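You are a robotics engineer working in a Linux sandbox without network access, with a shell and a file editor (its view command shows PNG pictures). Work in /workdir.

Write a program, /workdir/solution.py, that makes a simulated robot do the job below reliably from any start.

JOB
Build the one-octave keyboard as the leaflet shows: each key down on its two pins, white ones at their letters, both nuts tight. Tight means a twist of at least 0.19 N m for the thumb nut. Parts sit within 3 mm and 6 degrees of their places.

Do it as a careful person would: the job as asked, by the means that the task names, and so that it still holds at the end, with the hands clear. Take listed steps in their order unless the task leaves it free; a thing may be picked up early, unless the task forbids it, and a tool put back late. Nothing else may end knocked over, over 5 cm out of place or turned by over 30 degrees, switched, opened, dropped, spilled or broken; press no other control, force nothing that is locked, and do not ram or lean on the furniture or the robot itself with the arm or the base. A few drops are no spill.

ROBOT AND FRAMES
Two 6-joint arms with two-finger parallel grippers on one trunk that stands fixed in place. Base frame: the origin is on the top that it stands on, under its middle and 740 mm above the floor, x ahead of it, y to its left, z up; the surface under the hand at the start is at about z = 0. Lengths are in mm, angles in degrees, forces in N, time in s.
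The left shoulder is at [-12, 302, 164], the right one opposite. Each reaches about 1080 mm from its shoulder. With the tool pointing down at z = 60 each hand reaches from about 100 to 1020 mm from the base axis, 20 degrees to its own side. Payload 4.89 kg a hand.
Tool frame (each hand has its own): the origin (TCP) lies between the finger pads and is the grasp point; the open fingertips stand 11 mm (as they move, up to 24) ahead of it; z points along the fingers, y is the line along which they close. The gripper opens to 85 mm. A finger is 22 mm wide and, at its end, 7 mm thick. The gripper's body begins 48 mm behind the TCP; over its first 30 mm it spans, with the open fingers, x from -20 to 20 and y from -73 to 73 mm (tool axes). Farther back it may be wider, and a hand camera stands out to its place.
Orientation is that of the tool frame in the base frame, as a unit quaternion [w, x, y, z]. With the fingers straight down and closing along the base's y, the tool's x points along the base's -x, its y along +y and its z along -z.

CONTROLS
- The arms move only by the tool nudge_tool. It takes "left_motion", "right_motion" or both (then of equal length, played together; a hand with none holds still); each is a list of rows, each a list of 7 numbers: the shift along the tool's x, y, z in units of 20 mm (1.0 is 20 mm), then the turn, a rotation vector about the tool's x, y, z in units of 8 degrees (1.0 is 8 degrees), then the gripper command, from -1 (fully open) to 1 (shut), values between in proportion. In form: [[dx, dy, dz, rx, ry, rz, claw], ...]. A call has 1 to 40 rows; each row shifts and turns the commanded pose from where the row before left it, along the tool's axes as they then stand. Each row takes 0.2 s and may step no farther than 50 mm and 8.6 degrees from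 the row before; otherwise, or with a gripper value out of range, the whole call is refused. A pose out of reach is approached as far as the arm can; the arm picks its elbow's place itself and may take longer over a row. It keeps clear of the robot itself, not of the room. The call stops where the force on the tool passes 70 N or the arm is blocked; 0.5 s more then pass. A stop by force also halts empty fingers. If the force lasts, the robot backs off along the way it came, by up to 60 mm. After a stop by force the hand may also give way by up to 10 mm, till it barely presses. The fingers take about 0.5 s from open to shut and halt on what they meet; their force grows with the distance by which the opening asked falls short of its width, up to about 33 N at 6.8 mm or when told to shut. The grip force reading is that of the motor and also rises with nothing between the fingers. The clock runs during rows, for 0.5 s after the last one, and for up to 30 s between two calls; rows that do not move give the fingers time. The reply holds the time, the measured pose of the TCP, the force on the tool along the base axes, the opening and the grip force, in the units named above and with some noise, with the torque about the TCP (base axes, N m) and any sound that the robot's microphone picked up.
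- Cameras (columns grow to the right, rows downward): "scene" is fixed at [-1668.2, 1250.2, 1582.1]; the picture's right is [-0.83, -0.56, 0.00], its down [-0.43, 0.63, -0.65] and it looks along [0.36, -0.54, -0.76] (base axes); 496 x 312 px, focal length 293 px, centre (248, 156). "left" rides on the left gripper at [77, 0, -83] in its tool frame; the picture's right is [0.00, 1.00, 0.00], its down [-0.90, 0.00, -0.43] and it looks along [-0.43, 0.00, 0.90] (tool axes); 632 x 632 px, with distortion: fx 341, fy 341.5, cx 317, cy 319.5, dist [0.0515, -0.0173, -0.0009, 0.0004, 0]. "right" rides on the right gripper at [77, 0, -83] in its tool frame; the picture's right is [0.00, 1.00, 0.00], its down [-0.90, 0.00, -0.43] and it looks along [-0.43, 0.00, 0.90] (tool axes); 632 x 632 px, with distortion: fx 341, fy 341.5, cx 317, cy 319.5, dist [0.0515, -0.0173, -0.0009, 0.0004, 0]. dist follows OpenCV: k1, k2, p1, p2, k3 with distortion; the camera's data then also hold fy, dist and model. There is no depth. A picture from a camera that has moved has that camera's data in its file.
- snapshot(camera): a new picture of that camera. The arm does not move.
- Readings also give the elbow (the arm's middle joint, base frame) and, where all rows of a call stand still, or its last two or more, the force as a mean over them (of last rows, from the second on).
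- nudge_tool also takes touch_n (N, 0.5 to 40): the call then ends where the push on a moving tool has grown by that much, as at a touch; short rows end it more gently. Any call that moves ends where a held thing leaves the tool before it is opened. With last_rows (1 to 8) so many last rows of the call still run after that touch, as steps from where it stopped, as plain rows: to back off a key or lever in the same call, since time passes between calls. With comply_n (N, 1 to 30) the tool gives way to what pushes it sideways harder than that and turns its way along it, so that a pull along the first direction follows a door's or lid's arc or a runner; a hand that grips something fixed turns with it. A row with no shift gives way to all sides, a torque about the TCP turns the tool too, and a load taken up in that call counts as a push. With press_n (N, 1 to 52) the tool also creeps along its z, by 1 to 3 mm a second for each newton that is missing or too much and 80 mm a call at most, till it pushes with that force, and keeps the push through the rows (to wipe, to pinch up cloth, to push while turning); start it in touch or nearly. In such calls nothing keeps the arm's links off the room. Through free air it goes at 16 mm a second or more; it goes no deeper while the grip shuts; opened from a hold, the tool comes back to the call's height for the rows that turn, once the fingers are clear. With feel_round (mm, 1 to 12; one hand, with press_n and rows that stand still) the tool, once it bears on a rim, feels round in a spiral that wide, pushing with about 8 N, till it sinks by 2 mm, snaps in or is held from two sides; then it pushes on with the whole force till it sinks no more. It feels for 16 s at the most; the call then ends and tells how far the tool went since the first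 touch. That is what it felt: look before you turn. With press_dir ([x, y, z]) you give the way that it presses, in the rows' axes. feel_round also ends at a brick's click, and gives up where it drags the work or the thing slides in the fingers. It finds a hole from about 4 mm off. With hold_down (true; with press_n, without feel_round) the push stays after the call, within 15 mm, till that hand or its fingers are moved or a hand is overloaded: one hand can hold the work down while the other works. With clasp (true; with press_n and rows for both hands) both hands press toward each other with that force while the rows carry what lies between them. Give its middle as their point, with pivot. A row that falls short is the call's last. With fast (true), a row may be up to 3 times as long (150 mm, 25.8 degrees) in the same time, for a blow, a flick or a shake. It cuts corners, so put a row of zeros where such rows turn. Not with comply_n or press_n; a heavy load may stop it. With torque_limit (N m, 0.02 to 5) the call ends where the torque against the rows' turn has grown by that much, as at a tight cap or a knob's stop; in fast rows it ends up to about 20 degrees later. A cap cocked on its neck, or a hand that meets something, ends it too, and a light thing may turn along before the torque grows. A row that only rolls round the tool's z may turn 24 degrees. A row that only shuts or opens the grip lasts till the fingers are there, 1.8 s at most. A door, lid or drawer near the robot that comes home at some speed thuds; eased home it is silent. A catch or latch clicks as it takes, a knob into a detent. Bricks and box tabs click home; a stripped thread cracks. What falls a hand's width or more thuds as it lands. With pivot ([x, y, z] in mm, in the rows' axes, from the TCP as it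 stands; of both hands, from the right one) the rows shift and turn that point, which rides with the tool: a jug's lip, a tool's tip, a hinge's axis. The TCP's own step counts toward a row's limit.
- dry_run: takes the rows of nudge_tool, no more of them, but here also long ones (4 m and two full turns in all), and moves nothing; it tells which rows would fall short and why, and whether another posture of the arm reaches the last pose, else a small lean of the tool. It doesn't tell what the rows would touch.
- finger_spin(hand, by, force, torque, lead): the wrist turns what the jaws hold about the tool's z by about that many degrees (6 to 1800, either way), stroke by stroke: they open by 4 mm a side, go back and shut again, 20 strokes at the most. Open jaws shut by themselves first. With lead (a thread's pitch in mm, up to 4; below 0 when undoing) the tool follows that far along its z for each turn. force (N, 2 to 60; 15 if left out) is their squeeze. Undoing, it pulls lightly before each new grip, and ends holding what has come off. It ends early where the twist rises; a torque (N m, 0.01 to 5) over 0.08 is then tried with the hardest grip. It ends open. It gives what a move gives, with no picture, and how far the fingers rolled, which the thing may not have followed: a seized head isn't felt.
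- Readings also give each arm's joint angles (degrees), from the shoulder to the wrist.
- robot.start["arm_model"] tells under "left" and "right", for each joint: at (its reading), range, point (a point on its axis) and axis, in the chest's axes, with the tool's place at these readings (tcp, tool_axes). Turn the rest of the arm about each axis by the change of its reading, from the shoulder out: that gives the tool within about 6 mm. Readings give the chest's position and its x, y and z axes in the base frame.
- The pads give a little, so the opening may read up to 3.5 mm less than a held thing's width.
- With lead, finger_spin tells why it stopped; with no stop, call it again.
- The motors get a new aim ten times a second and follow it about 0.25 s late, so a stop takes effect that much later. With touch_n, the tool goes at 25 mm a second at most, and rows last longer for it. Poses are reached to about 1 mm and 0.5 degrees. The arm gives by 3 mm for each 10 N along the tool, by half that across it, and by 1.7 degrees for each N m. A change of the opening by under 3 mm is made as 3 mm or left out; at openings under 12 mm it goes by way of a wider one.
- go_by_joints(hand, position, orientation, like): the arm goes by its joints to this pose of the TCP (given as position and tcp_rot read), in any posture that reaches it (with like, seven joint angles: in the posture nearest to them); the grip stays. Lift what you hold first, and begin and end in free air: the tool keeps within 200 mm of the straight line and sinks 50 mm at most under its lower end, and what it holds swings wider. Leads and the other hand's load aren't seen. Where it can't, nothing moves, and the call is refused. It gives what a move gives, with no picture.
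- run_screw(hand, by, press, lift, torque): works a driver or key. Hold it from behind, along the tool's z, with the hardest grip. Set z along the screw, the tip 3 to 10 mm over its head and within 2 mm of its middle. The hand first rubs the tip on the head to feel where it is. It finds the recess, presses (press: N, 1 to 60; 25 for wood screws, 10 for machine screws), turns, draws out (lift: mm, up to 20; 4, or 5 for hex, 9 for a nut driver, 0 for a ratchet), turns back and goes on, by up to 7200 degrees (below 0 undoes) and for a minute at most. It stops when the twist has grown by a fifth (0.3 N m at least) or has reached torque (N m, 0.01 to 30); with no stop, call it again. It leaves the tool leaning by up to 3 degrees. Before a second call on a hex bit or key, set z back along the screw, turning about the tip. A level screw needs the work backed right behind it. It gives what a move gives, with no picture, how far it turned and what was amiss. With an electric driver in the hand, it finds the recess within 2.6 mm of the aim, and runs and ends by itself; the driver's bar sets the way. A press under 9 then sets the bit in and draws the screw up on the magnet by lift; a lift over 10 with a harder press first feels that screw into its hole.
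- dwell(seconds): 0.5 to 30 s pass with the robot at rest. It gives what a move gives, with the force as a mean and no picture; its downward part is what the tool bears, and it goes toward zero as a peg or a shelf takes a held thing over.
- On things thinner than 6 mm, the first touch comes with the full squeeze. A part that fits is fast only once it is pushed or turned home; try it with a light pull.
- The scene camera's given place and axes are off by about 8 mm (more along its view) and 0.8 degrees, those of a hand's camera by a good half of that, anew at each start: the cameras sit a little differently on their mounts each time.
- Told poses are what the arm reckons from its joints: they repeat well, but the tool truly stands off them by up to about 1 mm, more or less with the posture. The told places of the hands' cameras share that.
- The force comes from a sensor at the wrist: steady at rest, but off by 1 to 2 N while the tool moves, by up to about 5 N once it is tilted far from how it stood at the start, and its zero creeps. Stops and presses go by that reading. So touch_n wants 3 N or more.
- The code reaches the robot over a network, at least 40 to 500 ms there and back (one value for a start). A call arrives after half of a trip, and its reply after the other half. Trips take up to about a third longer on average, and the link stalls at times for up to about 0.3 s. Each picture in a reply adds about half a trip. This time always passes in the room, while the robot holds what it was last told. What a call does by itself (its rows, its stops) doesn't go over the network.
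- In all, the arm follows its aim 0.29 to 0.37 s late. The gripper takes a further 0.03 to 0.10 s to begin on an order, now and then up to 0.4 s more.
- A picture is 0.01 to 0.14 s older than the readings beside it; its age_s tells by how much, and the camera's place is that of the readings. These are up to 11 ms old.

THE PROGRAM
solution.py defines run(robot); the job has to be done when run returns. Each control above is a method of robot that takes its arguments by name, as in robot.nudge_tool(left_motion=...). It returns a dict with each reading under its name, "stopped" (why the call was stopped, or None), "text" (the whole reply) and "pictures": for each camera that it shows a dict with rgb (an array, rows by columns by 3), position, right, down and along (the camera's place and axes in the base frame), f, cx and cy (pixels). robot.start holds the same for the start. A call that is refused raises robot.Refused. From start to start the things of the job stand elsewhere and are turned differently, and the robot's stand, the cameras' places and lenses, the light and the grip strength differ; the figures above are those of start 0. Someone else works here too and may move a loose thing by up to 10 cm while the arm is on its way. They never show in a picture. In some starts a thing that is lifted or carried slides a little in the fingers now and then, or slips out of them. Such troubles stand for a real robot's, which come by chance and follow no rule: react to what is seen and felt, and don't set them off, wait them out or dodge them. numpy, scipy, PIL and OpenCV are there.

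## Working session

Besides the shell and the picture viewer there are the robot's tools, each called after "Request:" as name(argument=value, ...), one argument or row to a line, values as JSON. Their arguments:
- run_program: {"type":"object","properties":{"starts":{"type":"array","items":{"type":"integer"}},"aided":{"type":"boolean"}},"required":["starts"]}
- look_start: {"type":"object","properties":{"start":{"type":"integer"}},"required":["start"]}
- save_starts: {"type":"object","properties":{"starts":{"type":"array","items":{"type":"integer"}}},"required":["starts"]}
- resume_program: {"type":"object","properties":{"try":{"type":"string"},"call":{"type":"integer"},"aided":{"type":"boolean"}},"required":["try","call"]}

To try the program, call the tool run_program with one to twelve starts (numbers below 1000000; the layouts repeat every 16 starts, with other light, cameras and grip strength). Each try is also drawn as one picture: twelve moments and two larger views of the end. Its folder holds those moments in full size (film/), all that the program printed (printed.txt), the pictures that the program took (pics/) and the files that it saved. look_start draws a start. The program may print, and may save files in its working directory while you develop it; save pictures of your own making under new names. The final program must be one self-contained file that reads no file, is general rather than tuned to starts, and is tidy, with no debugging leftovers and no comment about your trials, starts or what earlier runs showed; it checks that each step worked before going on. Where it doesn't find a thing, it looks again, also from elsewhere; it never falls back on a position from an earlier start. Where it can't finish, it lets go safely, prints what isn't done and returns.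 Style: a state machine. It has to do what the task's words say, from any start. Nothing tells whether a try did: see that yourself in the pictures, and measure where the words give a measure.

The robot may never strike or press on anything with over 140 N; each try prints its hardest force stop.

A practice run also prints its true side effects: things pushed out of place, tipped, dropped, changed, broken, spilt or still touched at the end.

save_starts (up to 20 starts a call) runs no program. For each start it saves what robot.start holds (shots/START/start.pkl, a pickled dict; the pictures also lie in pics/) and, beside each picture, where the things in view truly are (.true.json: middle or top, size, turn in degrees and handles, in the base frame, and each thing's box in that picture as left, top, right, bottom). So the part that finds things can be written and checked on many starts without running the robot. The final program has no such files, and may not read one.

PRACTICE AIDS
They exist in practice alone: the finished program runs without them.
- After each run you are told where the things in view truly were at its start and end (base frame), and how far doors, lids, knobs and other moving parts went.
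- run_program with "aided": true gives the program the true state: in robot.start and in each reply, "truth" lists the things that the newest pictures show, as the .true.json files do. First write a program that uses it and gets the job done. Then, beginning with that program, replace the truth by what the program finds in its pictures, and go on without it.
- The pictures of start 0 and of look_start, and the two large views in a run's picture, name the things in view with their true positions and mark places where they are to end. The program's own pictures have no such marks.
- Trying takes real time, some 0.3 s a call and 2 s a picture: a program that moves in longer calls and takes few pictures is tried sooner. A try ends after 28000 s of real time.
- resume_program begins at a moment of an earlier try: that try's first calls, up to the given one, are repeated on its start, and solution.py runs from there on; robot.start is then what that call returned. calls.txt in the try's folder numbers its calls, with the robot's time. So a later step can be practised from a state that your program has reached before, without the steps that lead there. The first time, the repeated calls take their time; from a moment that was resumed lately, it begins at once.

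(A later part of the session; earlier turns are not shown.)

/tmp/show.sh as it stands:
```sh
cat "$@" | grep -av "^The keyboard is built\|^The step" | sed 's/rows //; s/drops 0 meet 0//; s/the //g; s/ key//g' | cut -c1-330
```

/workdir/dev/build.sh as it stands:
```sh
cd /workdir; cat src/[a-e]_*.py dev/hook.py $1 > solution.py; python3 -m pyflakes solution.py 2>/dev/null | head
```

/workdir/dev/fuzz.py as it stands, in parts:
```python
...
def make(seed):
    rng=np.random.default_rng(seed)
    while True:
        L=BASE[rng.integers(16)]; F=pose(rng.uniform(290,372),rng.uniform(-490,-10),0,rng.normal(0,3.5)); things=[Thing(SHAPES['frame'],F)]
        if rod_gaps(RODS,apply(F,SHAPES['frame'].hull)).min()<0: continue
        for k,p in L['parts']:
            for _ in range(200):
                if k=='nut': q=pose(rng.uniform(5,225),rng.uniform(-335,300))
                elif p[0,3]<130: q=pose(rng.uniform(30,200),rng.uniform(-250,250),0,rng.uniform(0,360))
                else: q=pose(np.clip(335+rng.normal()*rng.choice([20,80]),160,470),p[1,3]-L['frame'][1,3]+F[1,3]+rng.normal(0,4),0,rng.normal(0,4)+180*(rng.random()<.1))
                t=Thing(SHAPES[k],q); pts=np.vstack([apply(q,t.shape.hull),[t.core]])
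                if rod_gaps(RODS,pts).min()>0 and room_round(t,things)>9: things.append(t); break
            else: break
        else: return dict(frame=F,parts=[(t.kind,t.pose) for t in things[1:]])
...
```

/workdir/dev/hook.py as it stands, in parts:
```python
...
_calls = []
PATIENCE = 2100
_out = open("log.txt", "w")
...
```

```bash
cd /workdir; sed -i 's/if rod_gaps(RODS,pts).min()>0 and/if rod_gaps(RODS,pts).min()>(22 if k=="nut" else 5) and/' dev/fuzz.py; (setsid timeout 3300 python3 -u dev/fuzz.py "range(300,360)" 0 > /tmp/h1.txt 2>&1 &  setsid timeout 3300 python3 -u dev/fuzz.py "range(400,460)" 0 > /tmp/h2.txt 2>&1 &); python3 - <<'E'
import glob
for d in sorted(glob.glob('/workdir/runs/023_*')):
    c=[l.split() for l in open(d+'/calls.txt')]; s=''
    for a,b in zip(c,c[1:]):
        if b[3]=='finger_spin': s+=' %d'%(float(b[1])-float(a[1]))
        elif b[3]=='snapshot' and not s.endswith('|'): s+=' |'
    print(d[-3:],s)
E
grep -h -B3 -A4 "too hard\|shut on nothing" runs/02[012]_*/log.txt | cut -c1-200 | head -70
```

```text
512  | 63 61 33 | 63 61 35 |
513  | 65 65 35 | 64 61 34 |
514  | 62 60 47 40 59 | 47 | 61 59 45 |
516  | 64 60 33 | 64 61 35 |
517  | 65 62 35 | 63 62 59 |
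518  | 66 64 34 | 66 62 35 |
519  | 64 61 33 | 63 63 33 |
521  | 65 63 34 | 66 62 25 |
522  | 62 60 50 33 52 | 69 64 45 43 52 | 63 61 35 |
523  | 62 60 40 52 | 61 60 39 42 49 | 25 |
524  | 63 63 35 | 64 62 33 |
526  | 62 61 67 42 41 | 19 | 63 60 65 |
219 rub stopped in row 2 (left hand): it sank and bears again, or is held from two sides; the commanded pose is now the measured one [ 385.4 -177.4   96.1] 0.0, 163.9]
chest axes: [[1.0, 0.0, 0.0], [0.0, 1.0, 0.0], [0.0, 0.0, 1.0]]
stopped in row 2 (left hand): it sank and bears again, or is held from two sides; the commanded pose is now the measured one
220 {'stopped': 'the grip shut on nothing', 'time': 924.6, 'fingers rolled': 261.0, 'strokes': 3} [ 386.1 -176.9  103.5] 0.0
229 frame 0.92 0.52 [-0.59  0.21 -0.28 -0.37]
229 check the right nut 0.68 1.0 [-0.13 -0.45 -3.04 -0.04 -0.36 -0.  ] [-3.04]
229 ===== the right nut 931.9
243 {'stopped': None, 'time': 1013.4, 'fingers rolled': 940.0, 'strokes': 6} [ 375.1 -178.3   93.6] 38.8
--
291 frame 0.89 0.51 [ 0.81 -1.    0.04  0.36]
291 ===== the right nut 1460.5
303 {'stopped': None, 'time': 1536.7, 'fingers rolled': 940.0, 'strokes': 6} [ 376.2 -179.4   93.1] 38.4
305 {'stopped': 'the grip shut on nothing', 'time': 1579.3, 'fingers rolled': 360.0, 'strokes': 3} [ 376.3 -179.1  100.4] 13.3
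314 frame 0.89 0.52 [ 0.25 -0.66 -0.38  0.16]
316 cpu 24.31
--
stopped in row 2 (left hand): it sank and bears again, or is held from two sides; the commanded pose is now the measured one
521 {'stopped': None, 'time': 742.1, 'fingers rolled': 1080.0, 'strokes': 7} [393.   74.8  94.8] 38.4
523 {'stopped': None, 'time': 804.7, 'fingers rolled': 900.0, 'strokes': 6} [393.   75.5  93.3] 38.4
525 {'stopped': 'it turns too hard, or the strokes slip, at about 0.26 N m', 'time': 867.7, 'fingers rolled': 420.0, 'strokes': 7} [392.2  76.2  94.6] 38.8
534 frame 0.81 0.19 [ 1.22  2.21 -0.23  0.44]
534 check the key A sharp 0.85 0.81 [-2.02  0.6   1.42 -0.21  0.35 -0.71] [1.79 0.84]
534 check the left nut 0.9 1.0 [-2.02 -0.24  1.46 -0.11 -0.24  0.  ] [1.46]
534 ===== the left nut 876.1
546 {'stopped': 'it turns too hard, or the strokes slip, at about 0.23 N m', 'time': 919.7, 'fingers rolled': 164.0, 'strokes': 4} [391.6  76.2  94.5] 39.4
555 frame 0.79 0.18 [-1.56  0.08 -0.32  0.06]
555 check the key A sharp 0.87 0.8 [-0.69  0.48  1.33 -0.28  0.42 -0.77] [1.77 0.64]
555 ===== the left nut 929.2
567 {'stopped': 'the twist at the wrist rose to the torque asked for', 'time': 1005.0, 'fingers rolled': 331.0, 'strokes': 8} [391.3  76.5  93.4] 39.1
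--
664 {'stopped': None, 'time': 1205.8, 'fingers rolled': 1030.0, 'strokes': 7} [ 393.3 -124.1   96.7] 38.4
666 {'stopped': None, 'time': 1267.6, 'fingers rolled': 900.0, 'strokes': 6} [ 392.6 -124.8   93.7] 38.4
668 {'stopped': None, 'time': 1318.3, 'fingers rolled': 450.0, 'strokes': 6} [ 392.  -125.4   94.2] 38.1
670 {'stopped': 'it turns too hard, or the strokes slip, at about 0.23 N m', 'time': 1379.1, 'fingers rolled': 319.0, 'strokes': 7} [ 391.3 -125.6   94.7] 39.4
679 frame 0.77 0.21 [-1.36 -2.49 -0.45 -0.71]
679 check the key A sharp 0.91 0.81 [-0.3   0.14  1.17 -0.05  0.59 -0.83] [1.79 0.19]
679 check the right nut 0.94 1.0 [-0.11 -0.46  0.9   0.23  0.6   0.  ] [0.9]
679 ===== the right nut 1387.4
```

```bash
cd /workdir; sed -i 's/^PATIENCE = 2100/PATIENCE = 2800/' dev/hook.py; python3 dev/release.py v; sh dev/build.sh; python3 -c "import ast;ast.parse(open('solution.py').read())"; sleep 240; sh /tmp/show.sh /tmp/h1.txt /tmp/h2.txt | cut -c1-170
```

```text
1868 lines
bash: line 279: setsid: command not found
bash: line 279: setsid: command not found
```

Request:
run_program(
  starts=[609,610,611,613,614,615,616,617,618,620,621,623],
  aided=false,
)

```text
start 609: the program ran to its end; ended at 888 s after 518 calls; force stops 0; side effects: none; picture: runs/024_start609/film.png
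truly, at the start (base frame, mm): key frame middle [299.0, -296.0, 39.0], turned -90.0 degrees; note c key middle [335.0, -486.0, 9.0], turned -90.0 degrees; sharp key middle [250.0, -137.0, 15.0], turned 83.0 degrees; note d key middle [195.0, -699.0, 9.0], turned -82.0 degrees; sharp key middle [302.0, -80.0, 15.0], turned -92.0 degrees; note e key middle [335.0, -588.0, 9.0], turned -90.0 degrees; note f key middle [321.0, -445.0, 9.0], turned -90.0 degrees; sharp key middle [364.0, -35.0, 15.0], turned -90.0 degrees; note g key middle [345.0, -765.0, 9.0], turned 91.0 degrees; sharp key middle [184.0, 4.0, 15.0], turned -87.0 degrees; note a key middle [254.0, -544.0, 9.0], turned -88.0 degrees; sharp key middle [418.0, 28.0, 15.0], turned -91.0 degrees; note b key middle [337.0, -633.0, 9.0], turned -89.0 degrees; felt rail middle [266.0, 105.0, 7.0], turned 164.0 degrees; stop rail middle [281.0, 177.0, 7.0], turned -3.0 degrees; keyboard leaflet middle [622.0, -278.0, 133.0], turned -91.0 degrees
truly, at the end (base frame, mm): key frame middle [296.0, -295.0, 39.0], turned -90.0 degrees; note c key middle [305.0, -225.0, 39.0], turned -90.0 degrees; sharp key middle [333.0, -262.0, 45.0], turned -90.0 degrees; note d key middle [305.0, -247.0, 39.0], turned -89.0 degrees; sharp key middle [331.0, -233.0, 45.0], turned -89.0 degrees; note e key middle [306.0, -271.0, 39.0], turned -90.0 degrees; note f key middle [306.0, -295.0, 39.0], turned -90.0 degrees; sharp key middle [333.0, -303.0, 45.0], turned -89.0 degrees; note g key middle [306.0, -318.0, 39.0], turned -90.0 degrees; sharp key middle [333.0, -357.0, 45.0], turned -90.0 degrees; note a key middle [306.0, -342.0, 39.0], turned -90.0 degrees; sharp key middle [333.0, -329.0, 45.0], turned -89.0 degrees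; note b key middle [307.0, -365.0, 39.0], turned -90.0 degrees; felt rail middle [417.0, -293.0, 23.0], turned 91.0 degrees; stop rail middle [342.0, -294.0, 60.0], turned -90.0 degrees; thumb nut middle [340.0, -194.0, 73.0], turned 81.0 degrees
The keyboard is built.

start 610: the program ran to its end; ended at 1430 s after 582 calls; force stops 0; side effects: none; picture: runs/024_start610/film.png
truly, at the start (base frame, mm): key frame middle [288.0, -288.0, 39.0], turned -89.0 degrees; note c key middle [293.0, -485.0, 9.0], turned -91.0 degrees; sharp key middle [294.0, -122.0, 15.0], turned -89.0 degrees; note d key middle [210.0, -718.0, 9.0], turned -96.0 degrees; sharp key middle [284.0, -85.0, 15.0], turned -94.0 degrees; note e key middle [321.0, -585.0, 9.0], turned -90.0 degrees; note f key middle [321.0, -445.0, 9.0], turned -90.0 degrees; sharp key middle [366.0, -43.0, 15.0], turned -92.0 degrees; note g key middle [234.0, -775.0, 9.0], turned -91.0 degrees; sharp key middle [386.0, -4.0, 15.0], turned -91.0 degrees; note a key middle [321.0, -538.0, 9.0], turned -90.0 degrees; sharp key middle [366.0, 42.0, 15.0], turned -93.0 degrees; note b key middle [341.0, -625.0, 9.0], turned -91.0 degrees; felt rail middle [284.0, 93.0, 7.0], turned 179.0 degrees; stop rail middle [285.0, 151.0, 7.0], turned 11.0 degrees; keyboard leaflet middle [632.0, -173.0, 133.0], turned -89.0 degrees
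truly, at the end (base frame, mm): key frame middle [286.0, -289.0, 39.0], turned -89.0 degrees; note c key middle [294.0, -218.0, 39.0], turned -89.0 degrees; sharp key middle [321.0, -226.0, 45.0], turned -88.0 degrees; note d key middle [295.0, -241.0, 39.0], turned -89.0 degrees; sharp key middle [322.0, -255.0, 45.0], turned -89.0 degrees; note e key middle [295.0, -265.0, 39.0], turned -89.0 degrees; note f key middle [296.0, -289.0, 39.0], turned -89.0 degrees; sharp key middle [323.0, -296.0, 45.0], turned -88.0 degrees; note g key middle [296.0, -312.0, 39.0], turned -89.0 degrees; sharp key middle [323.0, -323.0, 45.0], turned -89.0 degrees; note a key middle [297.0, -335.0, 39.0], turned -89.0 degrees; sharp key middle [324.0, -350.0, 45.0], turned -89.0 degrees; note b key middle [297.0, -359.0, 39.0], turned -89.0 degrees; felt rail middle [407.0, -286.0, 23.0], turned 91.0 degrees; stop rail middle [330.0, -287.0, 60.0], turned 91.0 degrees; thumb nut middle [333.0, -388.0, 73.0], turned 101.0 degrees
The step pick did not work: the right arm was stopped or has lost its load
The step carry did not work: the part has slid in the fingers
The keyboard is built.

start 611: the program ran to its end; ended at 906 s after 491 calls; force stops 0; side effects: none; picture: runs/024_start611/film.png
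truly, at the start (base frame, mm): key frame middle [350.0, -190.0, 39.0], turned -88.0 degrees; note c key middle [331.0, -398.0, 9.0], turned -91.0 degrees; sharp key middle [304.0, -20.0, 15.0], turned -83.0 degrees; note d key middle [301.0, -595.0, 9.0], turned -90.0 degrees; sharp key middle [360.0, 27.0, 15.0], turned -87.0 degrees; note e key middle [323.0, -485.0, 9.0], turned -88.0 degrees; note f key middle [313.0, -344.0, 9.0], turned -90.0 degrees; sharp key middle [348.0, 57.0, 15.0], turned -90.0 degrees; note g key middle [345.0, -670.0, 9.0], turned -80.0 degrees; sharp key middle [366.0, 101.0, 15.0], turned -91.0 degrees; note a key middle [321.0, -438.0, 9.0], turned -90.0 degrees; sharp key middle [350.0, 137.0, 15.0], turned -88.0 degrees; note b key middle [267.0, -541.0, 9.0], turned -89.0 degrees; felt rail middle [250.0, 190.0, 7.0], turned -177.0 degrees; stop rail middle [398.0, 266.0, 7.0], turned -177.0 degrees; thumb nut middle [48.0, -128.0, 7.0], turned 49.0 degrees
truly, at the end (base frame, mm): key frame middle [349.0, -190.0, 39.0], turned -88.0 degrees; note c key middle [357.0, -119.0, 39.0], turned -88.0 degrees; sharp key middle [384.0, -127.0, 45.0], turned -88.0 degrees; note d key middle [357.0, -143.0, 39.0], turned -88.0 degrees; sharp key middle [386.0, -223.0, 45.0], turned -88.0 degrees; note e key middle [358.0, -166.0, 39.0], turned -89.0 degrees; note f key middle [358.0, -190.0, 39.0], turned -88.0 degrees; sharp key middle [387.0, -251.0, 45.0], turned -89.0 degrees; note g key middle [359.0, -213.0, 39.0], turned -88.0 degrees; sharp key middle [385.0, -156.0, 45.0], turned -88.0 degrees; note a key middle [360.0, -237.0, 39.0], turned -89.0 degrees; sharp key middle [386.0, -197.0, 45.0], turned -88.0 degrees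; note b key middle [360.0, -261.0, 39.0], turned -88.0 degrees; felt rail middle [469.0, -187.0, 23.0], turned -89.0 degrees; stop rail middle [394.0, -188.0, 60.0], turned 92.0 degrees; thumb nut middle [396.0, -289.0, 73.0], turned 21.0 degrees
The keyboard is built.

start 613: the program ran to its end; ended at 978 s after 496 calls; force stops 0; side effects: none; picture: runs/024_start613/film.png
truly, at the start (base frame, mm): key frame middle [318.0, -183.0, 39.0], turned -89.0 degrees; note c key middle [415.0, -397.0, 9.0], turned -90.0 degrees; sharp key middle [345.0, -29.0, 15.0], turned -87.0 degrees; note d key middle [314.0, -607.0, 9.0], turned -86.0 degrees; sharp key middle [358.0, 18.0, 15.0], turned -94.0 degrees; note e key middle [371.0, -494.0, 9.0], turned 88.0 degrees; note f key middle [344.0, -347.0, 9.0], turned -85.0 degrees; sharp key middle [333.0, 53.0, 15.0], turned -90.0 degrees; note g key middle [359.0, -660.0, 9.0], turned -87.0 degrees; sharp key middle [401.0, 94.0, 15.0], turned -88.0 degrees; note a key middle [386.0, -448.0, 9.0], turned -91.0 degrees; sharp key middle [271.0, 138.0, 15.0], turned -87.0 degrees; note b key middle [321.0, -535.0, 9.0], turned -90.0 degrees; felt rail middle [354.0, 204.0, 7.0], turned -179.0 degrees; stop rail middle [207.0, 254.0, 7.0], turned 178.0 degrees; keyboard leaflet middle [606.0, -150.0, 133.0], turned -89.0 degrees
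truly, at the end (base frame, mm): key frame middle [315.0, -182.0, 39.0], turned -90.0 degrees; note c key middle [325.0, -111.0, 39.0], turned -90.0 degrees; sharp key middle [352.0, -217.0, 45.0], turned -90.0 degrees; note d key middle [325.0, -135.0, 39.0], turned -90.0 degrees; sharp key middle [351.0, -120.0, 45.0], turned -89.0 degrees; note e key middle [325.0, -158.0, 39.0], turned -90.0 degrees; note f key middle [325.0, -183.0, 39.0], turned -90.0 degrees; sharp key middle [352.0, -150.0, 45.0], turned -90.0 degrees; note g key middle [325.0, -206.0, 39.0], turned -90.0 degrees; sharp key middle [352.0, -244.0, 45.0], turned -90.0 degrees; note a key middle [325.0, -230.0, 39.0], turned -89.0 degrees; sharp key middle [352.0, -190.0, 45.0], turned -89.0 degrees; note b key middle [326.0, -253.0, 39.0], turned -90.0 degrees; felt rail middle [436.0, -182.0, 23.0], turned -90.0 degrees; stop rail middle [360.0, -181.0, 60.0], turned 90.0 degrees; thumb nut middle [360.0, -82.0, 73.0], turned -13.0 degrees
The keyboard is built.

start 614: the program ran to its end; ended at 1024 s after 528 calls; force stops 0; side effects: none; picture: runs/024_start614/film.png
truly, at the start (base frame, mm): key frame middle [349.0, -26.0, 39.0], turned -90.0 degrees; note c key middle [273.0, -240.0, 9.0], turned -89.0 degrees; sharp key middle [381.0, 131.0, 15.0], turned -93.0 degrees; note d key middle [322.0, -450.0, 9.0], turned -87.0 degrees; note e key middle [326.0, -333.0, 9.0], turned -87.0 degrees; note f key middle [259.0, -184.0, 9.0], turned -86.0 degrees; sharp key middle [333.0, 211.0, 15.0], turned -93.0 degrees; note g key middle [399.0, -505.0, 9.0], turned 92.0 degrees; sharp key middle [348.0, 248.0, 15.0], turned -90.0 degrees; note a key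 middle [321.0, -288.0, 9.0], turned -90.0 degrees; sharp key middle [246.0, 281.0, 15.0], turned 93.0 degrees; note b key middle [379.0, -392.0, 9.0], turned -87.0 degrees; felt rail middle [231.0, 362.0, 7.0], turned -3.0 degrees; stop rail middle [264.0, 410.0, 7.0], turned 179.0 degrees; keyboard leaflet middle [615.0, -54.0, 133.0], turned -89.0 degrees
truly, at the end (base frame, mm): key frame middle [347.0, -25.0, 39.0], turned -90.0 degrees; note c key middle [357.0, 45.0, 39.0], turned -90.0 degrees; sharp key middle [384.0, -33.0, 45.0], turned -90.0 degrees; note d key middle [357.0, 21.0, 39.0], turned -90.0 degrees; sharp key middle [383.0, -88.0, 45.0], turned -90.0 degrees; note e key middle [357.0, -2.0, 39.0], turned -90.0 degrees; note f key middle [357.0, -25.0, 39.0], turned -90.0 degrees; sharp key middle [384.0, 7.0, 45.0], turned -90.0 degrees; note g key middle [357.0, -49.0, 39.0], turned -90.0 degrees; sharp key middle [384.0, 37.0, 45.0], turned -90.0 degrees; note a key middle [357.0, -72.0, 39.0], turned -90.0 degrees; sharp key middle [384.0, -60.0, 45.0], turned -90.0 degrees; note b key middle [356.0, -96.0, 39.0], turned -90.0 degrees; felt rail middle [468.0, -25.0, 23.0], turned -90.0 degrees; stop rail middle [393.0, -26.0, 60.0], turned -90.0 degrees; thumb nut middle [392.0, 75.0, 73.0], turned 110.0 degrees
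The step carry did not work: the part has slid in the fingers
The keyboard is built.

start 615: the program ran to its end; ended at 1018 s after 589 calls; force stops 0; side effects: none; picture: runs/024_start615/film.png
truly, at the start (base frame, mm): key frame middle [348.0, -384.0, 39.0], turned -83.0 degrees; note c key middle [280.0, -586.0, 9.0], turned -91.0 degrees; sharp key middle [348.0, -225.0, 15.0], turned -90.0 degrees; note d key middle [316.0, -792.0, 9.0], turned -89.0 degrees; sharp key middle [347.0, -191.0, 15.0], turned 91.0 degrees; note e key middle [321.0, -686.0, 9.0], turned -92.0 degrees; note f key middle [321.0, -545.0, 9.0], turned -90.0 degrees; sharp key middle [373.0, -146.0, 15.0], turned -86.0 degrees; note g key middle [454.0, -870.0, 9.0], turned -79.0 degrees; sharp key middle [442.0, -101.0, 15.0], turned -85.0 degrees; note a key middle [331.0, -636.0, 9.0], turned -92.0 degrees; sharp key middle [354.0, -54.0, 15.0], turned -94.0 degrees; note b key middle [207.0, -737.0, 9.0], turned -89.0 degrees; felt rail middle [369.0, 2.0, 7.0], turned 177.0 degrees; stop rail middle [161.0, 56.0, 7.0], turned 3.0 degrees; blue patch lead middle [343.0, 138.0, 3.0]
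truly, at the end (base frame, mm): key frame middle [347.0, -383.0, 39.0], turned -83.0 degrees; note c key middle [348.0, -312.0, 39.0], turned -82.0 degrees; sharp key middle [388.0, -412.0, 45.0], turned -82.0 degrees; note d key middle [351.0, -335.0, 39.0], turned -82.0 degrees; sharp key middle [378.0, -346.0, 45.0], turned -83.0 degrees; note e key middle [353.0, -358.0, 39.0], turned -83.0 degrees; note f key middle [357.0, -381.0, 39.0], turned -83.0 degrees; sharp key middle [375.0, -317.0, 45.0], turned -82.0 degrees; note g key middle [359.0, -405.0, 39.0], turned -83.0 degrees; sharp key middle [390.0, -440.0, 45.0], turned -83.0 degrees; note a key middle [363.0, -429.0, 39.0], turned -83.0 degrees; sharp key middle [384.0, -386.0, 45.0], turned -82.0 degrees; note b key middle [365.0, -452.0, 39.0], turned -83.0 degrees; felt rail middle [466.0, -368.0, 23.0], turned 97.0 degrees; stop rail middle [392.0, -376.0, 60.0], turned -82.0 degrees; thumb nut middle [404.0, -476.0, 73.0], turned 61.0 degrees
The keyboard is built.

start 616: the program ran to its end; ended at 1739 s after 684 calls; force stops 0; side effects: none; picture: runs/024_start616/film.png
truly, at the start (base frame, mm): key frame middle [329.0, -294.0, 39.0], turned -89.0 degrees; note c key middle [321.0, -495.0, 9.0], turned -90.0 degrees; sharp key middle [389.0, -126.0, 15.0], turned -88.0 degrees; note d key middle [291.0, -680.0, 9.0], turned -93.0 degrees; sharp key middle [366.0, -80.0, 15.0], turned -94.0 degrees; note e key middle [299.0, -581.0, 9.0], turned -88.0 degrees; note f key middle [310.0, -452.0, 9.0], turned -92.0 degrees; sharp key middle [342.0, -34.0, 15.0], turned -93.0 degrees; note g key middle [345.0, -754.0, 9.0], turned 80.0 degrees; sharp key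 middle [348.0, -2.0, 15.0], turned -90.0 degrees; note a key middle [222.0, -536.0, 9.0], turned -90.0 degrees; sharp key middle [392.0, 41.0, 15.0], turned -90.0 degrees; note b key middle [288.0, -629.0, 9.0], turned -89.0 degrees; felt rail middle [228.0, 84.0, 7.0], turned -178.0 degrees; stop rail middle [347.0, 162.0, 7.0], turned 1.0 degrees; keyboard leaflet middle [629.0, -279.0, 133.0], turned -92.0 degrees
truly, at the end (base frame, mm): key frame middle [326.0, -293.0, 39.0], turned -88.0 degrees; note c key middle [334.0, -223.0, 39.0], turned -88.0 degrees; sharp key middle [361.0, -231.0, 45.0], turned -88.0 degrees; note d key middle [335.0, -246.0, 39.0], turned -88.0 degrees; sharp key middle [362.0, -260.0, 45.0], turned -88.0 degrees; note e key middle [336.0, -270.0, 39.0], turned -88.0 degrees; note f key middle [336.0, -293.0, 39.0], turned -89.0 degrees; sharp key middle [364.0, -354.0, 45.0], turned -89.0 degrees; note g key middle [337.0, -316.0, 39.0], turned -88.0 degrees; sharp key middle [363.0, -300.0, 45.0], turned -88.0 degrees; note a key middle [337.0, -339.0, 39.0], turned -89.0 degrees; sharp key middle [364.0, -327.0, 45.0], turned -88.0 degrees; note b key middle [338.0, -364.0, 39.0], turned -89.0 degrees; felt rail middle [446.0, -290.0, 23.0], turned -88.0 degrees; stop rail middle [372.0, -292.0, 60.0], turned -88.0 degrees; thumb nut middle [369.0, -192.0, 73.0], turned -93.0 degrees
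The step pick did not work: the right arm was stopped or has lost its load
The step pick did not work: the right arm was stopped or has lost its load
The step pick did not work: the right arm was stopped or has lost its load
The keyboard is built.

start 617: the program ran to its end; ended at 1079 s after 534 calls; force stops 0; side effects: none; picture: runs/024_start617/film.png
truly, at the start (base frame, mm): key frame middle [332.0, -474.0, 39.0], turned -87.0 degrees; note c key middle [287.0, -678.0, 9.0], turned -92.0 degrees; sharp key middle [348.0, -325.0, 15.0], turned -90.0 degrees; note d key middle [335.0, -887.0, 9.0], turned -90.0 degrees; sharp key middle [298.0, -286.0, 15.0], turned -84.0 degrees; note e key middle [196.0, -785.0, 9.0], turned -85.0 degrees; note f key middle [237.0, -633.0, 9.0], turned -88.0 degrees; sharp key middle [334.0, -235.0, 15.0], turned -91.0 degrees; note g key middle [375.0, -957.0, 9.0], turned 99.0 degrees; sharp key middle [257.0, -198.0, 15.0], turned -92.0 degrees; note a key middle [347.0, -727.0, 9.0], turned -92.0 degrees; sharp key middle [342.0, -160.0, 15.0], turned 85.0 degrees; note b key middle [206.0, -843.0, 9.0], turned -87.0 degrees; felt rail middle [333.0, -114.0, 7.0], turned 176.0 degrees; stop rail middle [376.0, -34.0, 7.0], turned -179.0 degrees; blue patch lead middle [343.0, 38.0, 3.0]
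truly, at the end (base frame, mm): key frame middle [330.0, -473.0, 39.0], turned -87.0 degrees; note c key middle [335.0, -402.0, 39.0], turned -87.0 degrees; sharp key middle [367.0, -478.0, 45.0], turned -86.0 degrees; note d key middle [337.0, -426.0, 39.0], turned -87.0 degrees; sharp key middle [363.0, -409.0, 45.0], turned -86.0 degrees; note e key middle [339.0, -449.0, 39.0], turned -87.0 degrees; note f key middle [340.0, -472.0, 39.0], turned -87.0 degrees; sharp key middle [364.0, -438.0, 45.0], turned -87.0 degrees; note g key middle [341.0, -496.0, 39.0], turned -87.0 degrees; sharp key middle [370.0, -533.0, 45.0], turned -87.0 degrees; note a key middle [343.0, -519.0, 39.0], turned -87.0 degrees; sharp key middle [369.0, -505.0, 45.0], turned -86.0 degrees; note b key middle [344.0, -543.0, 39.0], turned -87.0 degrees; felt rail middle [450.0, -466.0, 23.0], turned 94.0 degrees; stop rail middle [375.0, -470.0, 60.0], turned 93.0 degrees; thumb nut middle [381.0, -570.0, 73.0], turned 73.0 degrees
The keyboard is built.

start 618: the program ran to its end; ended at 910 s after 532 calls; force stops 0; side effects: none; picture: runs/024_start618/film.png
truly, at the start (base frame, mm): key frame middle [340.0, -196.0, 39.0], turned -91.0 degrees; note c key middle [321.0, -395.0, 9.0], turned -90.0 degrees; sharp key middle [354.0, -34.0, 15.0], turned -81.0 degrees; note d key middle [253.0, -586.0, 9.0], turned -91.0 degrees; sharp key middle [332.0, 25.0, 15.0], turned -90.0 degrees; note e key middle [298.0, -485.0, 9.0], turned -90.0 degrees; note f key middle [321.0, -345.0, 9.0], turned -90.0 degrees; sharp key middle [372.0, 60.0, 15.0], turned -92.0 degrees; note g key middle [328.0, -646.0, 9.0], turned -84.0 degrees; sharp key middle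 [373.0, 100.0, 15.0], turned -91.0 degrees; note a key middle [321.0, -438.0, 9.0], turned -90.0 degrees; sharp key middle [447.0, 158.0, 15.0], turned -91.0 degrees; note b key middle [360.0, -538.0, 9.0], turned -94.0 degrees; felt rail middle [224.0, 203.0, 7.0], turned -177.0 degrees; stop rail middle [487.0, 240.0, 7.0], turned -7.0 degrees; keyboard leaflet middle [626.0, -161.0, 133.0], turned -88.0 degrees
truly, at the end (base frame, mm): key frame middle [339.0, -196.0, 39.0], turned -91.0 degrees; note c key middle [350.0, -126.0, 39.0], turned -91.0 degrees; sharp key middle [376.0, -135.0, 45.0], turned -90.0 degrees; note d key middle [350.0, -150.0, 39.0], turned -91.0 degrees; sharp key middle [376.0, -164.0, 45.0], turned -91.0 degrees; note e key middle [349.0, -173.0, 39.0], turned -91.0 degrees; note f key middle [348.0, -197.0, 39.0], turned -91.0 degrees; sharp key middle [376.0, -204.0, 45.0], turned -91.0 degrees; note g key middle [349.0, -220.0, 39.0], turned -91.0 degrees; sharp key middle [375.0, -232.0, 45.0], turned -91.0 degrees; note a key middle [347.0, -244.0, 39.0], turned -91.0 degrees; sharp key middle [375.0, -259.0, 45.0], turned -91.0 degrees; note b key middle [348.0, -267.0, 39.0], turned -91.0 degrees; felt rail middle [459.0, -199.0, 23.0], turned -91.0 degrees; stop rail middle [384.0, -197.0, 60.0], turned -91.0 degrees; thumb nut middle [385.0, -97.0, 73.0], turned 172.0 degrees
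The step pick did not work: the right arm was stopped or has lost its load
The keyboard is built.

start 620: the program ran to its end; ended at 2246 s after 664 calls; force stops 0; side effects: none; picture: runs/024_start620/film.png
truly, at the start (base frame, mm): key frame middle [348.0, -278.0, 39.0], turned -91.0 degrees; note c key middle [321.0, -495.0, 9.0], turned -90.0 degrees; sharp key middle [359.0, -118.0, 15.0], turned -91.0 degrees; note d key middle [291.0, -730.0, 9.0], turned -90.0 degrees; sharp key middle [348.0, -82.0, 15.0], turned -88.0 degrees; note e key middle [337.0, -584.0, 9.0], turned -89.0 degrees; note f key middle [316.0, -443.0, 9.0], turned -88.0 degrees; sharp key middle [358.0, -41.0, 15.0], turned -92.0 degrees; note g key middle [415.0, -785.0, 9.0], turned -94.0 degrees; sharp key middle [423.0, 0.0, 15.0], turned -92.0 degrees; note a key middle [306.0, -539.0, 9.0], turned -92.0 degrees; sharp key middle [467.0, 58.0, 15.0], turned -90.0 degrees; note b key middle [399.0, -642.0, 9.0], turned -85.0 degrees; felt rail middle [37.0, -97.0, 7.0], turned -5.0 degrees; stop rail middle [484.0, 144.0, 7.0], turned -20.0 degrees; thumb nut middle [74.0, -293.0, 7.0], turned -87.0 degrees
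truly, at the end (base frame, mm): key frame middle [342.0, -278.0, 39.0], turned -93.0 degrees; note c key middle [355.0, -209.0, 39.0], turned -92.0 degrees; sharp key middle [377.0, -315.0, 45.0], turned -92.0 degrees; note d key middle [354.0, -233.0, 39.0], turned -93.0 degrees; sharp key middle [381.0, -219.0, 45.0], turned -92.0 degrees; note e key middle [353.0, -256.0, 39.0], turned -92.0 degrees; note f key middle [352.0, -279.0, 39.0], turned -92.0 degrees; sharp key middle [380.0, -247.0, 45.0], turned -92.0 degrees; note g key middle [351.0, -303.0, 39.0], turned -92.0 degrees; sharp key middle [378.0, -288.0, 45.0], turned -92.0 degrees; note a key middle [350.0, -326.0, 39.0], turned -92.0 degrees; sharp key middle [376.0, -342.0, 45.0], turned -92.0 degrees; note b key middle [348.0, -349.0, 39.0], turned -92.0 degrees; felt rail middle [461.0, -283.0, 23.0], turned -93.0 degrees; stop rail middle [387.0, -280.0, 60.0], turned -93.0 degrees; thumb nut middle [382.0, -380.0, 73.0], turned 75.0 degrees
Not done: the right nut

start 621: the program ran to its end; ended at 915 s after 527 calls; force stops 0; side effects: none; picture: runs/024_start621/film.png
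truly, at the start (base frame, mm): key frame middle [342.0, -277.0, 39.0], turned -88.0 degrees; note c key middle [331.0, -490.0, 9.0], turned -88.0 degrees; sharp key middle [358.0, -119.0, 15.0], turned -95.0 degrees; note d key middle [299.0, -684.0, 9.0], turned -89.0 degrees; sharp key middle [313.0, -74.0, 15.0], turned -93.0 degrees; note e key middle [244.0, -581.0, 9.0], turned -91.0 degrees; note f key middle [348.0, -443.0, 9.0], turned -91.0 degrees; sharp key middle [320.0, -36.0, 15.0], turned -88.0 degrees; note g key middle [167.0, -730.0, 9.0], turned -89.0 degrees; sharp key middle [368.0, 3.0, 15.0], turned -86.0 degrees; note a key middle [321.0, -538.0, 9.0], turned -90.0 degrees; sharp key middle [310.0, 40.0, 15.0], turned -88.0 degrees; note b key middle [385.0, -634.0, 9.0], turned -91.0 degrees; felt rail middle [304.0, 80.0, 7.0], turned -179.0 degrees; stop rail middle [256.0, 138.0, 7.0], turned 173.0 degrees; thumb nut middle [171.0, -117.0, 7.0], turned -39.0 degrees
truly, at the end (base frame, mm): key frame middle [340.0, -276.0, 39.0], turned -88.0 degrees; note c key middle [347.0, -205.0, 39.0], turned -88.0 degrees; sharp key middle [379.0, -337.0, 45.0], turned -88.0 degrees; note d key middle [348.0, -229.0, 39.0], turned -88.0 degrees; sharp key middle [375.0, -213.0, 45.0], turned -87.0 degrees; note e key middle [349.0, -252.0, 39.0], turned -88.0 degrees; note f key middle [350.0, -276.0, 39.0], turned -88.0 degrees; sharp key middle [376.0, -242.0, 45.0], turned -88.0 degrees; note g key middle [351.0, -300.0, 39.0], turned -88.0 degrees; sharp key middle [378.0, -310.0, 45.0], turned -88.0 degrees; note a key middle [352.0, -323.0, 39.0], turned -88.0 degrees; sharp key middle [377.0, -282.0, 45.0], turned -88.0 degrees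; note b key middle [352.0, -347.0, 39.0], turned -88.0 degrees; felt rail middle [461.0, -272.0, 23.0], turned 92.0 degrees; stop rail middle [385.0, -275.0, 60.0], turned 92.0 degrees; thumb nut middle [381.0, -174.0, 73.0], turned -67.0 degrees
The step pick did not work: the part is not where it was seen
The keyboard is built.

start 623: the program ran to its end; ended at 1083 s after 523 calls; force stops 0; side effects: none; picture: runs/024_start623/film.png
truly, at the start (base frame, mm): key frame middle [347.0, -189.0, 39.0], turned -92.0 degrees; note c key middle [311.0, -394.0, 9.0], turned -92.0 degrees; sharp key middle [336.0, -27.0, 15.0], turned -82.0 degrees; note d key middle [285.0, -588.0, 9.0], turned -94.0 degrees; sharp key middle [353.0, 26.0, 15.0], turned -89.0 degrees; note e key middle [321.0, -485.0, 9.0], turned -90.0 degrees; note f key middle [342.0, -346.0, 9.0], turned -89.0 degrees; sharp key middle [331.0, 67.0, 15.0], turned -93.0 degrees; note g key middle [307.0, -673.0, 9.0], turned -99.0 degrees; sharp key middle [348.0, 98.0, 15.0], turned -90.0 degrees; note a key middle [321.0, -438.0, 9.0], turned -90.0 degrees; sharp key middle [330.0, 132.0, 15.0], turned -92.0 degrees; note b key middle [310.0, -529.0, 9.0], turned -92.0 degrees; felt rail middle [322.0, 209.0, 7.0], turned -168.0 degrees; stop rail middle [73.0, 218.0, 7.0], turned 42.0 degrees; thumb nut middle [171.0, -34.0, 7.0], turned -176.0 degrees
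truly, at the end (base frame, mm): key frame middle [345.0, -188.0, 39.0], turned -93.0 degrees; note c key middle [358.0, -118.0, 39.0], turned -92.0 degrees; sharp key middle [384.0, -128.0, 45.0], turned -92.0 degrees; note d key middle [357.0, -142.0, 39.0], turned -93.0 degrees; sharp key middle [383.0, -157.0, 45.0], turned -93.0 degrees; note e key middle [356.0, -166.0, 39.0], turned -92.0 degrees; note f key middle [355.0, -189.0, 39.0], turned -93.0 degrees; sharp key middle [382.0, -198.0, 45.0], turned -92.0 degrees; note g key middle [354.0, -212.0, 39.0], turned -92.0 degrees; sharp key middle [380.0, -224.0, 45.0], turned -92.0 degrees; note a key middle [353.0, -236.0, 39.0], turned -92.0 degrees; sharp key middle [379.0, -253.0, 45.0], turned -93.0 degrees; note b key middle [352.0, -260.0, 39.0], turned -92.0 degrees; felt rail middle [465.0, -194.0, 23.0], turned -93.0 degrees; stop rail middle [390.0, -191.0, 60.0], turned -92.0 degrees; thumb nut middle [394.0, -91.0, 73.0], turned 155.0 degrees
The step pick did not work: the part is not where it was seen
The keyboard is built.
```

```bash
cd /workdir; ls runs | tail -15; grep -n -i -E "spin|tight|nut" runs/024_start620/log.txt | tail -60 | cut -c1-330
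```

```text
023_start523
023_start524
023_start526
024_start609
024_start610
024_start611
024_start613
024_start614
024_start615
024_start616
024_start617
024_start618
024_start620
024_start621
024_start623
10:63 scan 200 -150 [ 200.3 -149.7] [848, 596] nut(7,-162) nut(72,-291) felt rail(35,-96) stop rail(483,144) sharp(348,-81) sharp(358,-41) sharp(359,-118) sharp(422,0) G(414,-783) C(320,-493) A(305,-537) D(290,-727) E(336,-581) F(315,-442) B(398,-640)
76:200 scan 330 -276.49 [ 330.7 -276.9] [848, 596] nut(7,-162) nut(72,-291) stop rail(483,144) G(414,-783) C(320,-493) A(305,-537) D(290,-727) E(336,-581) F(315,-442) B(398,-640)
77:204 scan 330 -476.49 [ 330.3 -476.1] [848, 596] nut(7,-162) nut(72,-291) stop rail(483,144) G(414,-783) C(320,-493) A(305,-537) D(290,-727) E(336,-581) F(315,-442) B(398,-640)
78:208 scan 330 -76.49 [328.9 -76.6] [848, 596] nut(7,-162) nut(72,-291) stop rail(483,144) G(414,-783) C(320,-493) A(305,-537) D(290,-727) E(336,-581) F(315,-442) B(398,-640)
79:212 scan 330 -676.49 [ 330.2 -677.5] [848, 596] nut(7,-162) nut(72,-291) stop rail(483,144) G(414,-783) C(320,-493) A(305,-537) D(290,-727) E(336,-581) F(315,-442) B(398,-640)
80:218 scan 330 123.51 [329.6 123.7] [848, 596] key(460,57) nut(7,-162) nut(72,-291) stop rail(483,144) G(414,-783) C(320,-493) A(305,-537) D(290,-727) E(336,-581) F(315,-442) B(398,-640)
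83:232 scan 200 -76.49 [199.8 -76.1] [848, 596] nut(7,-162) nut(72,-291) key(460,57) stop rail(483,144) G(414,-783) C(320,-493) A(305,-537) D(290,-727) E(336,-581) F(315,-442) B(398,-640)
84:236 scan 200 -676.49 [ 199.6 -676.4] [848, 596] nut(7,-162) nut(72,-291) key(460,57) stop rail(483,144) G(414,-783) C(320,-493) A(305,-537) D(290,-727) E(336,-581) F(315,-442) B(398,-640)
85:240 scan 200 123.51 [201.5 123.9] [848, 596] nut(7,-162) nut(72,-291) key(460,57) stop rail(483,144) G(414,-783) C(320,-493) A(305,-537) D(290,-727) E(336,-581) F(315,-442) B(398,-640)
86:244 scan 450 23.51 [450.7  23.1] [848, 596] sharp(466,58) nut(7,-162) nut(72,-291) stop rail(483,144) G(414,-783) C(320,-493) A(305,-537) D(290,-727) E(336,-581) F(315,-442) B(398,-640)
200:487 ===== the left nut 702.4
201:489 plan right nut [   7.52 -162.83    6.5 ] [ 0.    0.   27.07  0.   -0.    0.  ] False -0.0
211:503 nut height 6.23
218:521 check the left nut 0.91 1.0 [ 0.37 -0.02  1.04 -0.11 -0.51 -0.  ] [1.04]
219:521 ===== the right nut 978.2
220:523 plan right nut [  72.93 -291.66    6.5 ] [ -2.4    8.98  28.94 -23.51 -30.64 -72.37] True -0.0
225:535 put down nut 0 [346.88  -3.84   6.5 ] 0.06
226:536 ===== the right nut 1018.3
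227:538 plan right nut [346.88  -3.84   6.5 ] [ 0.    0.   27.07  0.   -0.    0.  ] False 0.0
235:550 nut height 4.83
242:569 check the right nut 0.93 1.0 [-0.05 -0.29  0.99  0.15 -0.17  0.  ] [0.99]
243:569 ===== the right nut 1300.3
251:600 check the left nut 0.94 1.0 [-0.25 -0.85  1.67  0.21 -0.12 -0.  ] [1.67]
252:600 ===== the right nut 1626.1
260:631 check the left nut 0.96 1.0 [-0.14 -1.09  2.02  0.13 -0.66 -0.  ] [2.02]
261:631 ===== the right nut 1905.8
269:662 check the left nut 0.93 1.0 [-0.04 -0.96  1.77  0.21 -0.46 -0.  ] [1.77]
```

```bash
cd /workdir; grep -n "def spin" -A75 src/e_job.py; grep -n "def tighten" -A60 src/e_job.py
```

```text
671:    def spin(self):
672-        """Runs the nut down till the twist has risen."""
673-        arm, seat = self.arm, self.seat
674-        seat.presses += 1
675-        for by in (1800, 900, 450, 450, 450):
676-            stopped = self.rig.call("finger_spin", hand=arm.name, by=by, force=15, torque=0.28, lead=1.0)["stopped"]
677-            log({k: v for k, v in self.rig.readings.items() if k in ("stopped", "time", "fingers rolled", "strokes")}, arm.tool[:3, 3], arm.width)
678-            arm.opening, arm.aim = max(arm.width, seat.shape.opening), arm.tool
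679-            if stopped:
680-                break
681-            arm.move(arm.lifted(arm.aim, height=RAIL_Z + 6.5))     # the fingertips are not to rub on the rail
682-        seat.tight = "rose to the torque" in (stopped or "")
683-        arm.back_off(30)
684-        return self.inspect
685-
686-    def recover(self):
687-        """Takes stock after a step that did not work."""
688-        for arm in self.rig.arms:
689-            if arm.load and not arm.holds():
690-                log("DROPPED at", arm.tool[:3, 3], arm.width)
691-                self.lost.append(arm.carried)
692-                arm.let_go()
693-        return self.put_down if self.arm and self.arm.load else self.choose
694-
695-    def let_down(self):
696-        """Lowers the held part onto what is below it and lets go."""
697-        arm = self.arm
698-        try:
699-            arm.move(raised(arm.aim, -arm.points(arm.aim, arm.load)[:, 2].min()), step=5, touch_n=5)
700-        finally:
701-            self.lost.append(arm.carried)
702-            arm.let_go()
703-        arm.back_off(30)
704-        return self.choose
705-
706-    def run(self):
707-        state, troubles = self.survey, 0     # troubles since a step last worked
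708-        state = resumed(self) or state
709-        while state and troubles < 8:
710-            try:
711-                last, state = state, state()
712-                troubles *= last in (self.recover, self.choose)
713-            except Exception as trouble:     # whatever it is, the hands are to end empty and clear
714-                log("TROUBLE", trouble if isinstance(trouble, Trouble) else __import__("traceback").format_exc())
715-                print(f"The step {state.__name__} did not work: {trouble}")
716-                troubles += 1
717-                state = self.let_down if troubles > 2 and self.arm and self.arm.load else self.recover
718-        for arm in self.rig.arms:
719-            try:
720-                self.rig.park(arm)
721-            except (Trouble, self.rig.robot.Refused) as trouble:
722-                print(f"The {arm.name} hand is not parked: {trouble}")
723-        left = [seat.name for seat in self.seats if not seat.done]
724-        print("Not done: " + ", ".join(left) if left else "The keyboard is built.")
725-
726-
727-def run(robot):
728-    Job(robot).run()
658:    def tighten(self):
659-        """Puts the open fingers round a nut that is on its stud."""
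660-        seat = self.seat
661-        nut = Thing(seat.shape, self.frame.pose @ seat.pose)
662-        fit(self.rig.look_around(*nut.middle[:2], 200, STEREO[:2]), nut, freedom=SEATED, reaches=(7, 4, 2.5))
663-        options = ((cost, take.arm, raised(take.tool, 20), take) for cost, take in self.takes(nut, True))
664-        self.arm, above, take = self.rig.best_in_reach(options)
665-        self.arm.opening = take.opening
666-        self.rig.travel(self.arm, above)
667-        if not self.arm.move(take.tool, step=4, touch_n=6):
668-            raise Trouble("the fingers cannot get round the nut")
669-        return self.spin
670-
671-    def spin(self):
672-        """Runs the nut down till the twist has risen."""
673-        arm, seat = self.arm, self.seat
674-        seat.presses += 1
675-        for by in (1800, 900, 450, 450, 450):
676-            stopped = self.rig.call("finger_spin", hand=arm.name, by=by, force=15, torque=0.28, lead=1.0)["stopped"]
677-            log({k: v for k, v in self.rig.readings.items() if k in ("stopped", "time", "fingers rolled", "strokes")}, arm.tool[:3, 3], arm.width)
678-            arm.opening, arm.aim = max(arm.width, seat.shape.opening), arm.tool
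679-            if stopped:
680-                break
681-            arm.move(arm.lifted(arm.aim, height=RAIL_Z + 6.5))     # the fingertips are not to rub on the rail
682-        seat.tight = "rose to the torque" in (stopped or "")
683-        arm.back_off(30)
684-        return self.inspect
685-
686-    def recover(self):
687-        """Takes stock after a step that did not work."""
688-        for arm in self.rig.arms:
689-            if arm.load and not arm.holds():
690-                log("DROPPED at", arm.tool[:3, 3], arm.width)
691-                self.lost.append(arm.carried)
692-                arm.let_go()
693-        return self.put_down if self.arm and self.arm.load else self.choose
694-
695-    def let_down(self):
696-        """Lowers the held part onto what is below it and lets go."""
697-        arm = self.arm
698-        try:
699-            arm.move(raised(arm.aim, -arm.points(arm.aim, arm.load)[:, 2].min()), step=5, touch_n=5)
700-        finally:
701-            self.lost.append(arm.carried)
702-            arm.let_go()
703-        arm.back_off(30)
704-        return self.choose
705-
706-    def run(self):
707-        state, troubles = self.survey, 0     # troubles since a step last worked
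708-        state = resumed(self) or state
709-        while state and troubles < 8:
710-            try:
711-                last, state = state, state()
712-                troubles *= last in (self.recover, self.choose)
713-            except Exception as trouble:     # whatever it is, the hands are to end empty and clear
714-                log("TROUBLE", trouble if isinstance(trouble, Trouble) else __import__("traceback").format_exc())
715-                print(f"The step {state.__name__} did not work: {trouble}")
716-                troubles += 1
717-                state = self.let_down if troubles > 2 and self.arm and self.arm.load else self.recover
718-        for arm in self.rig.arms:
```

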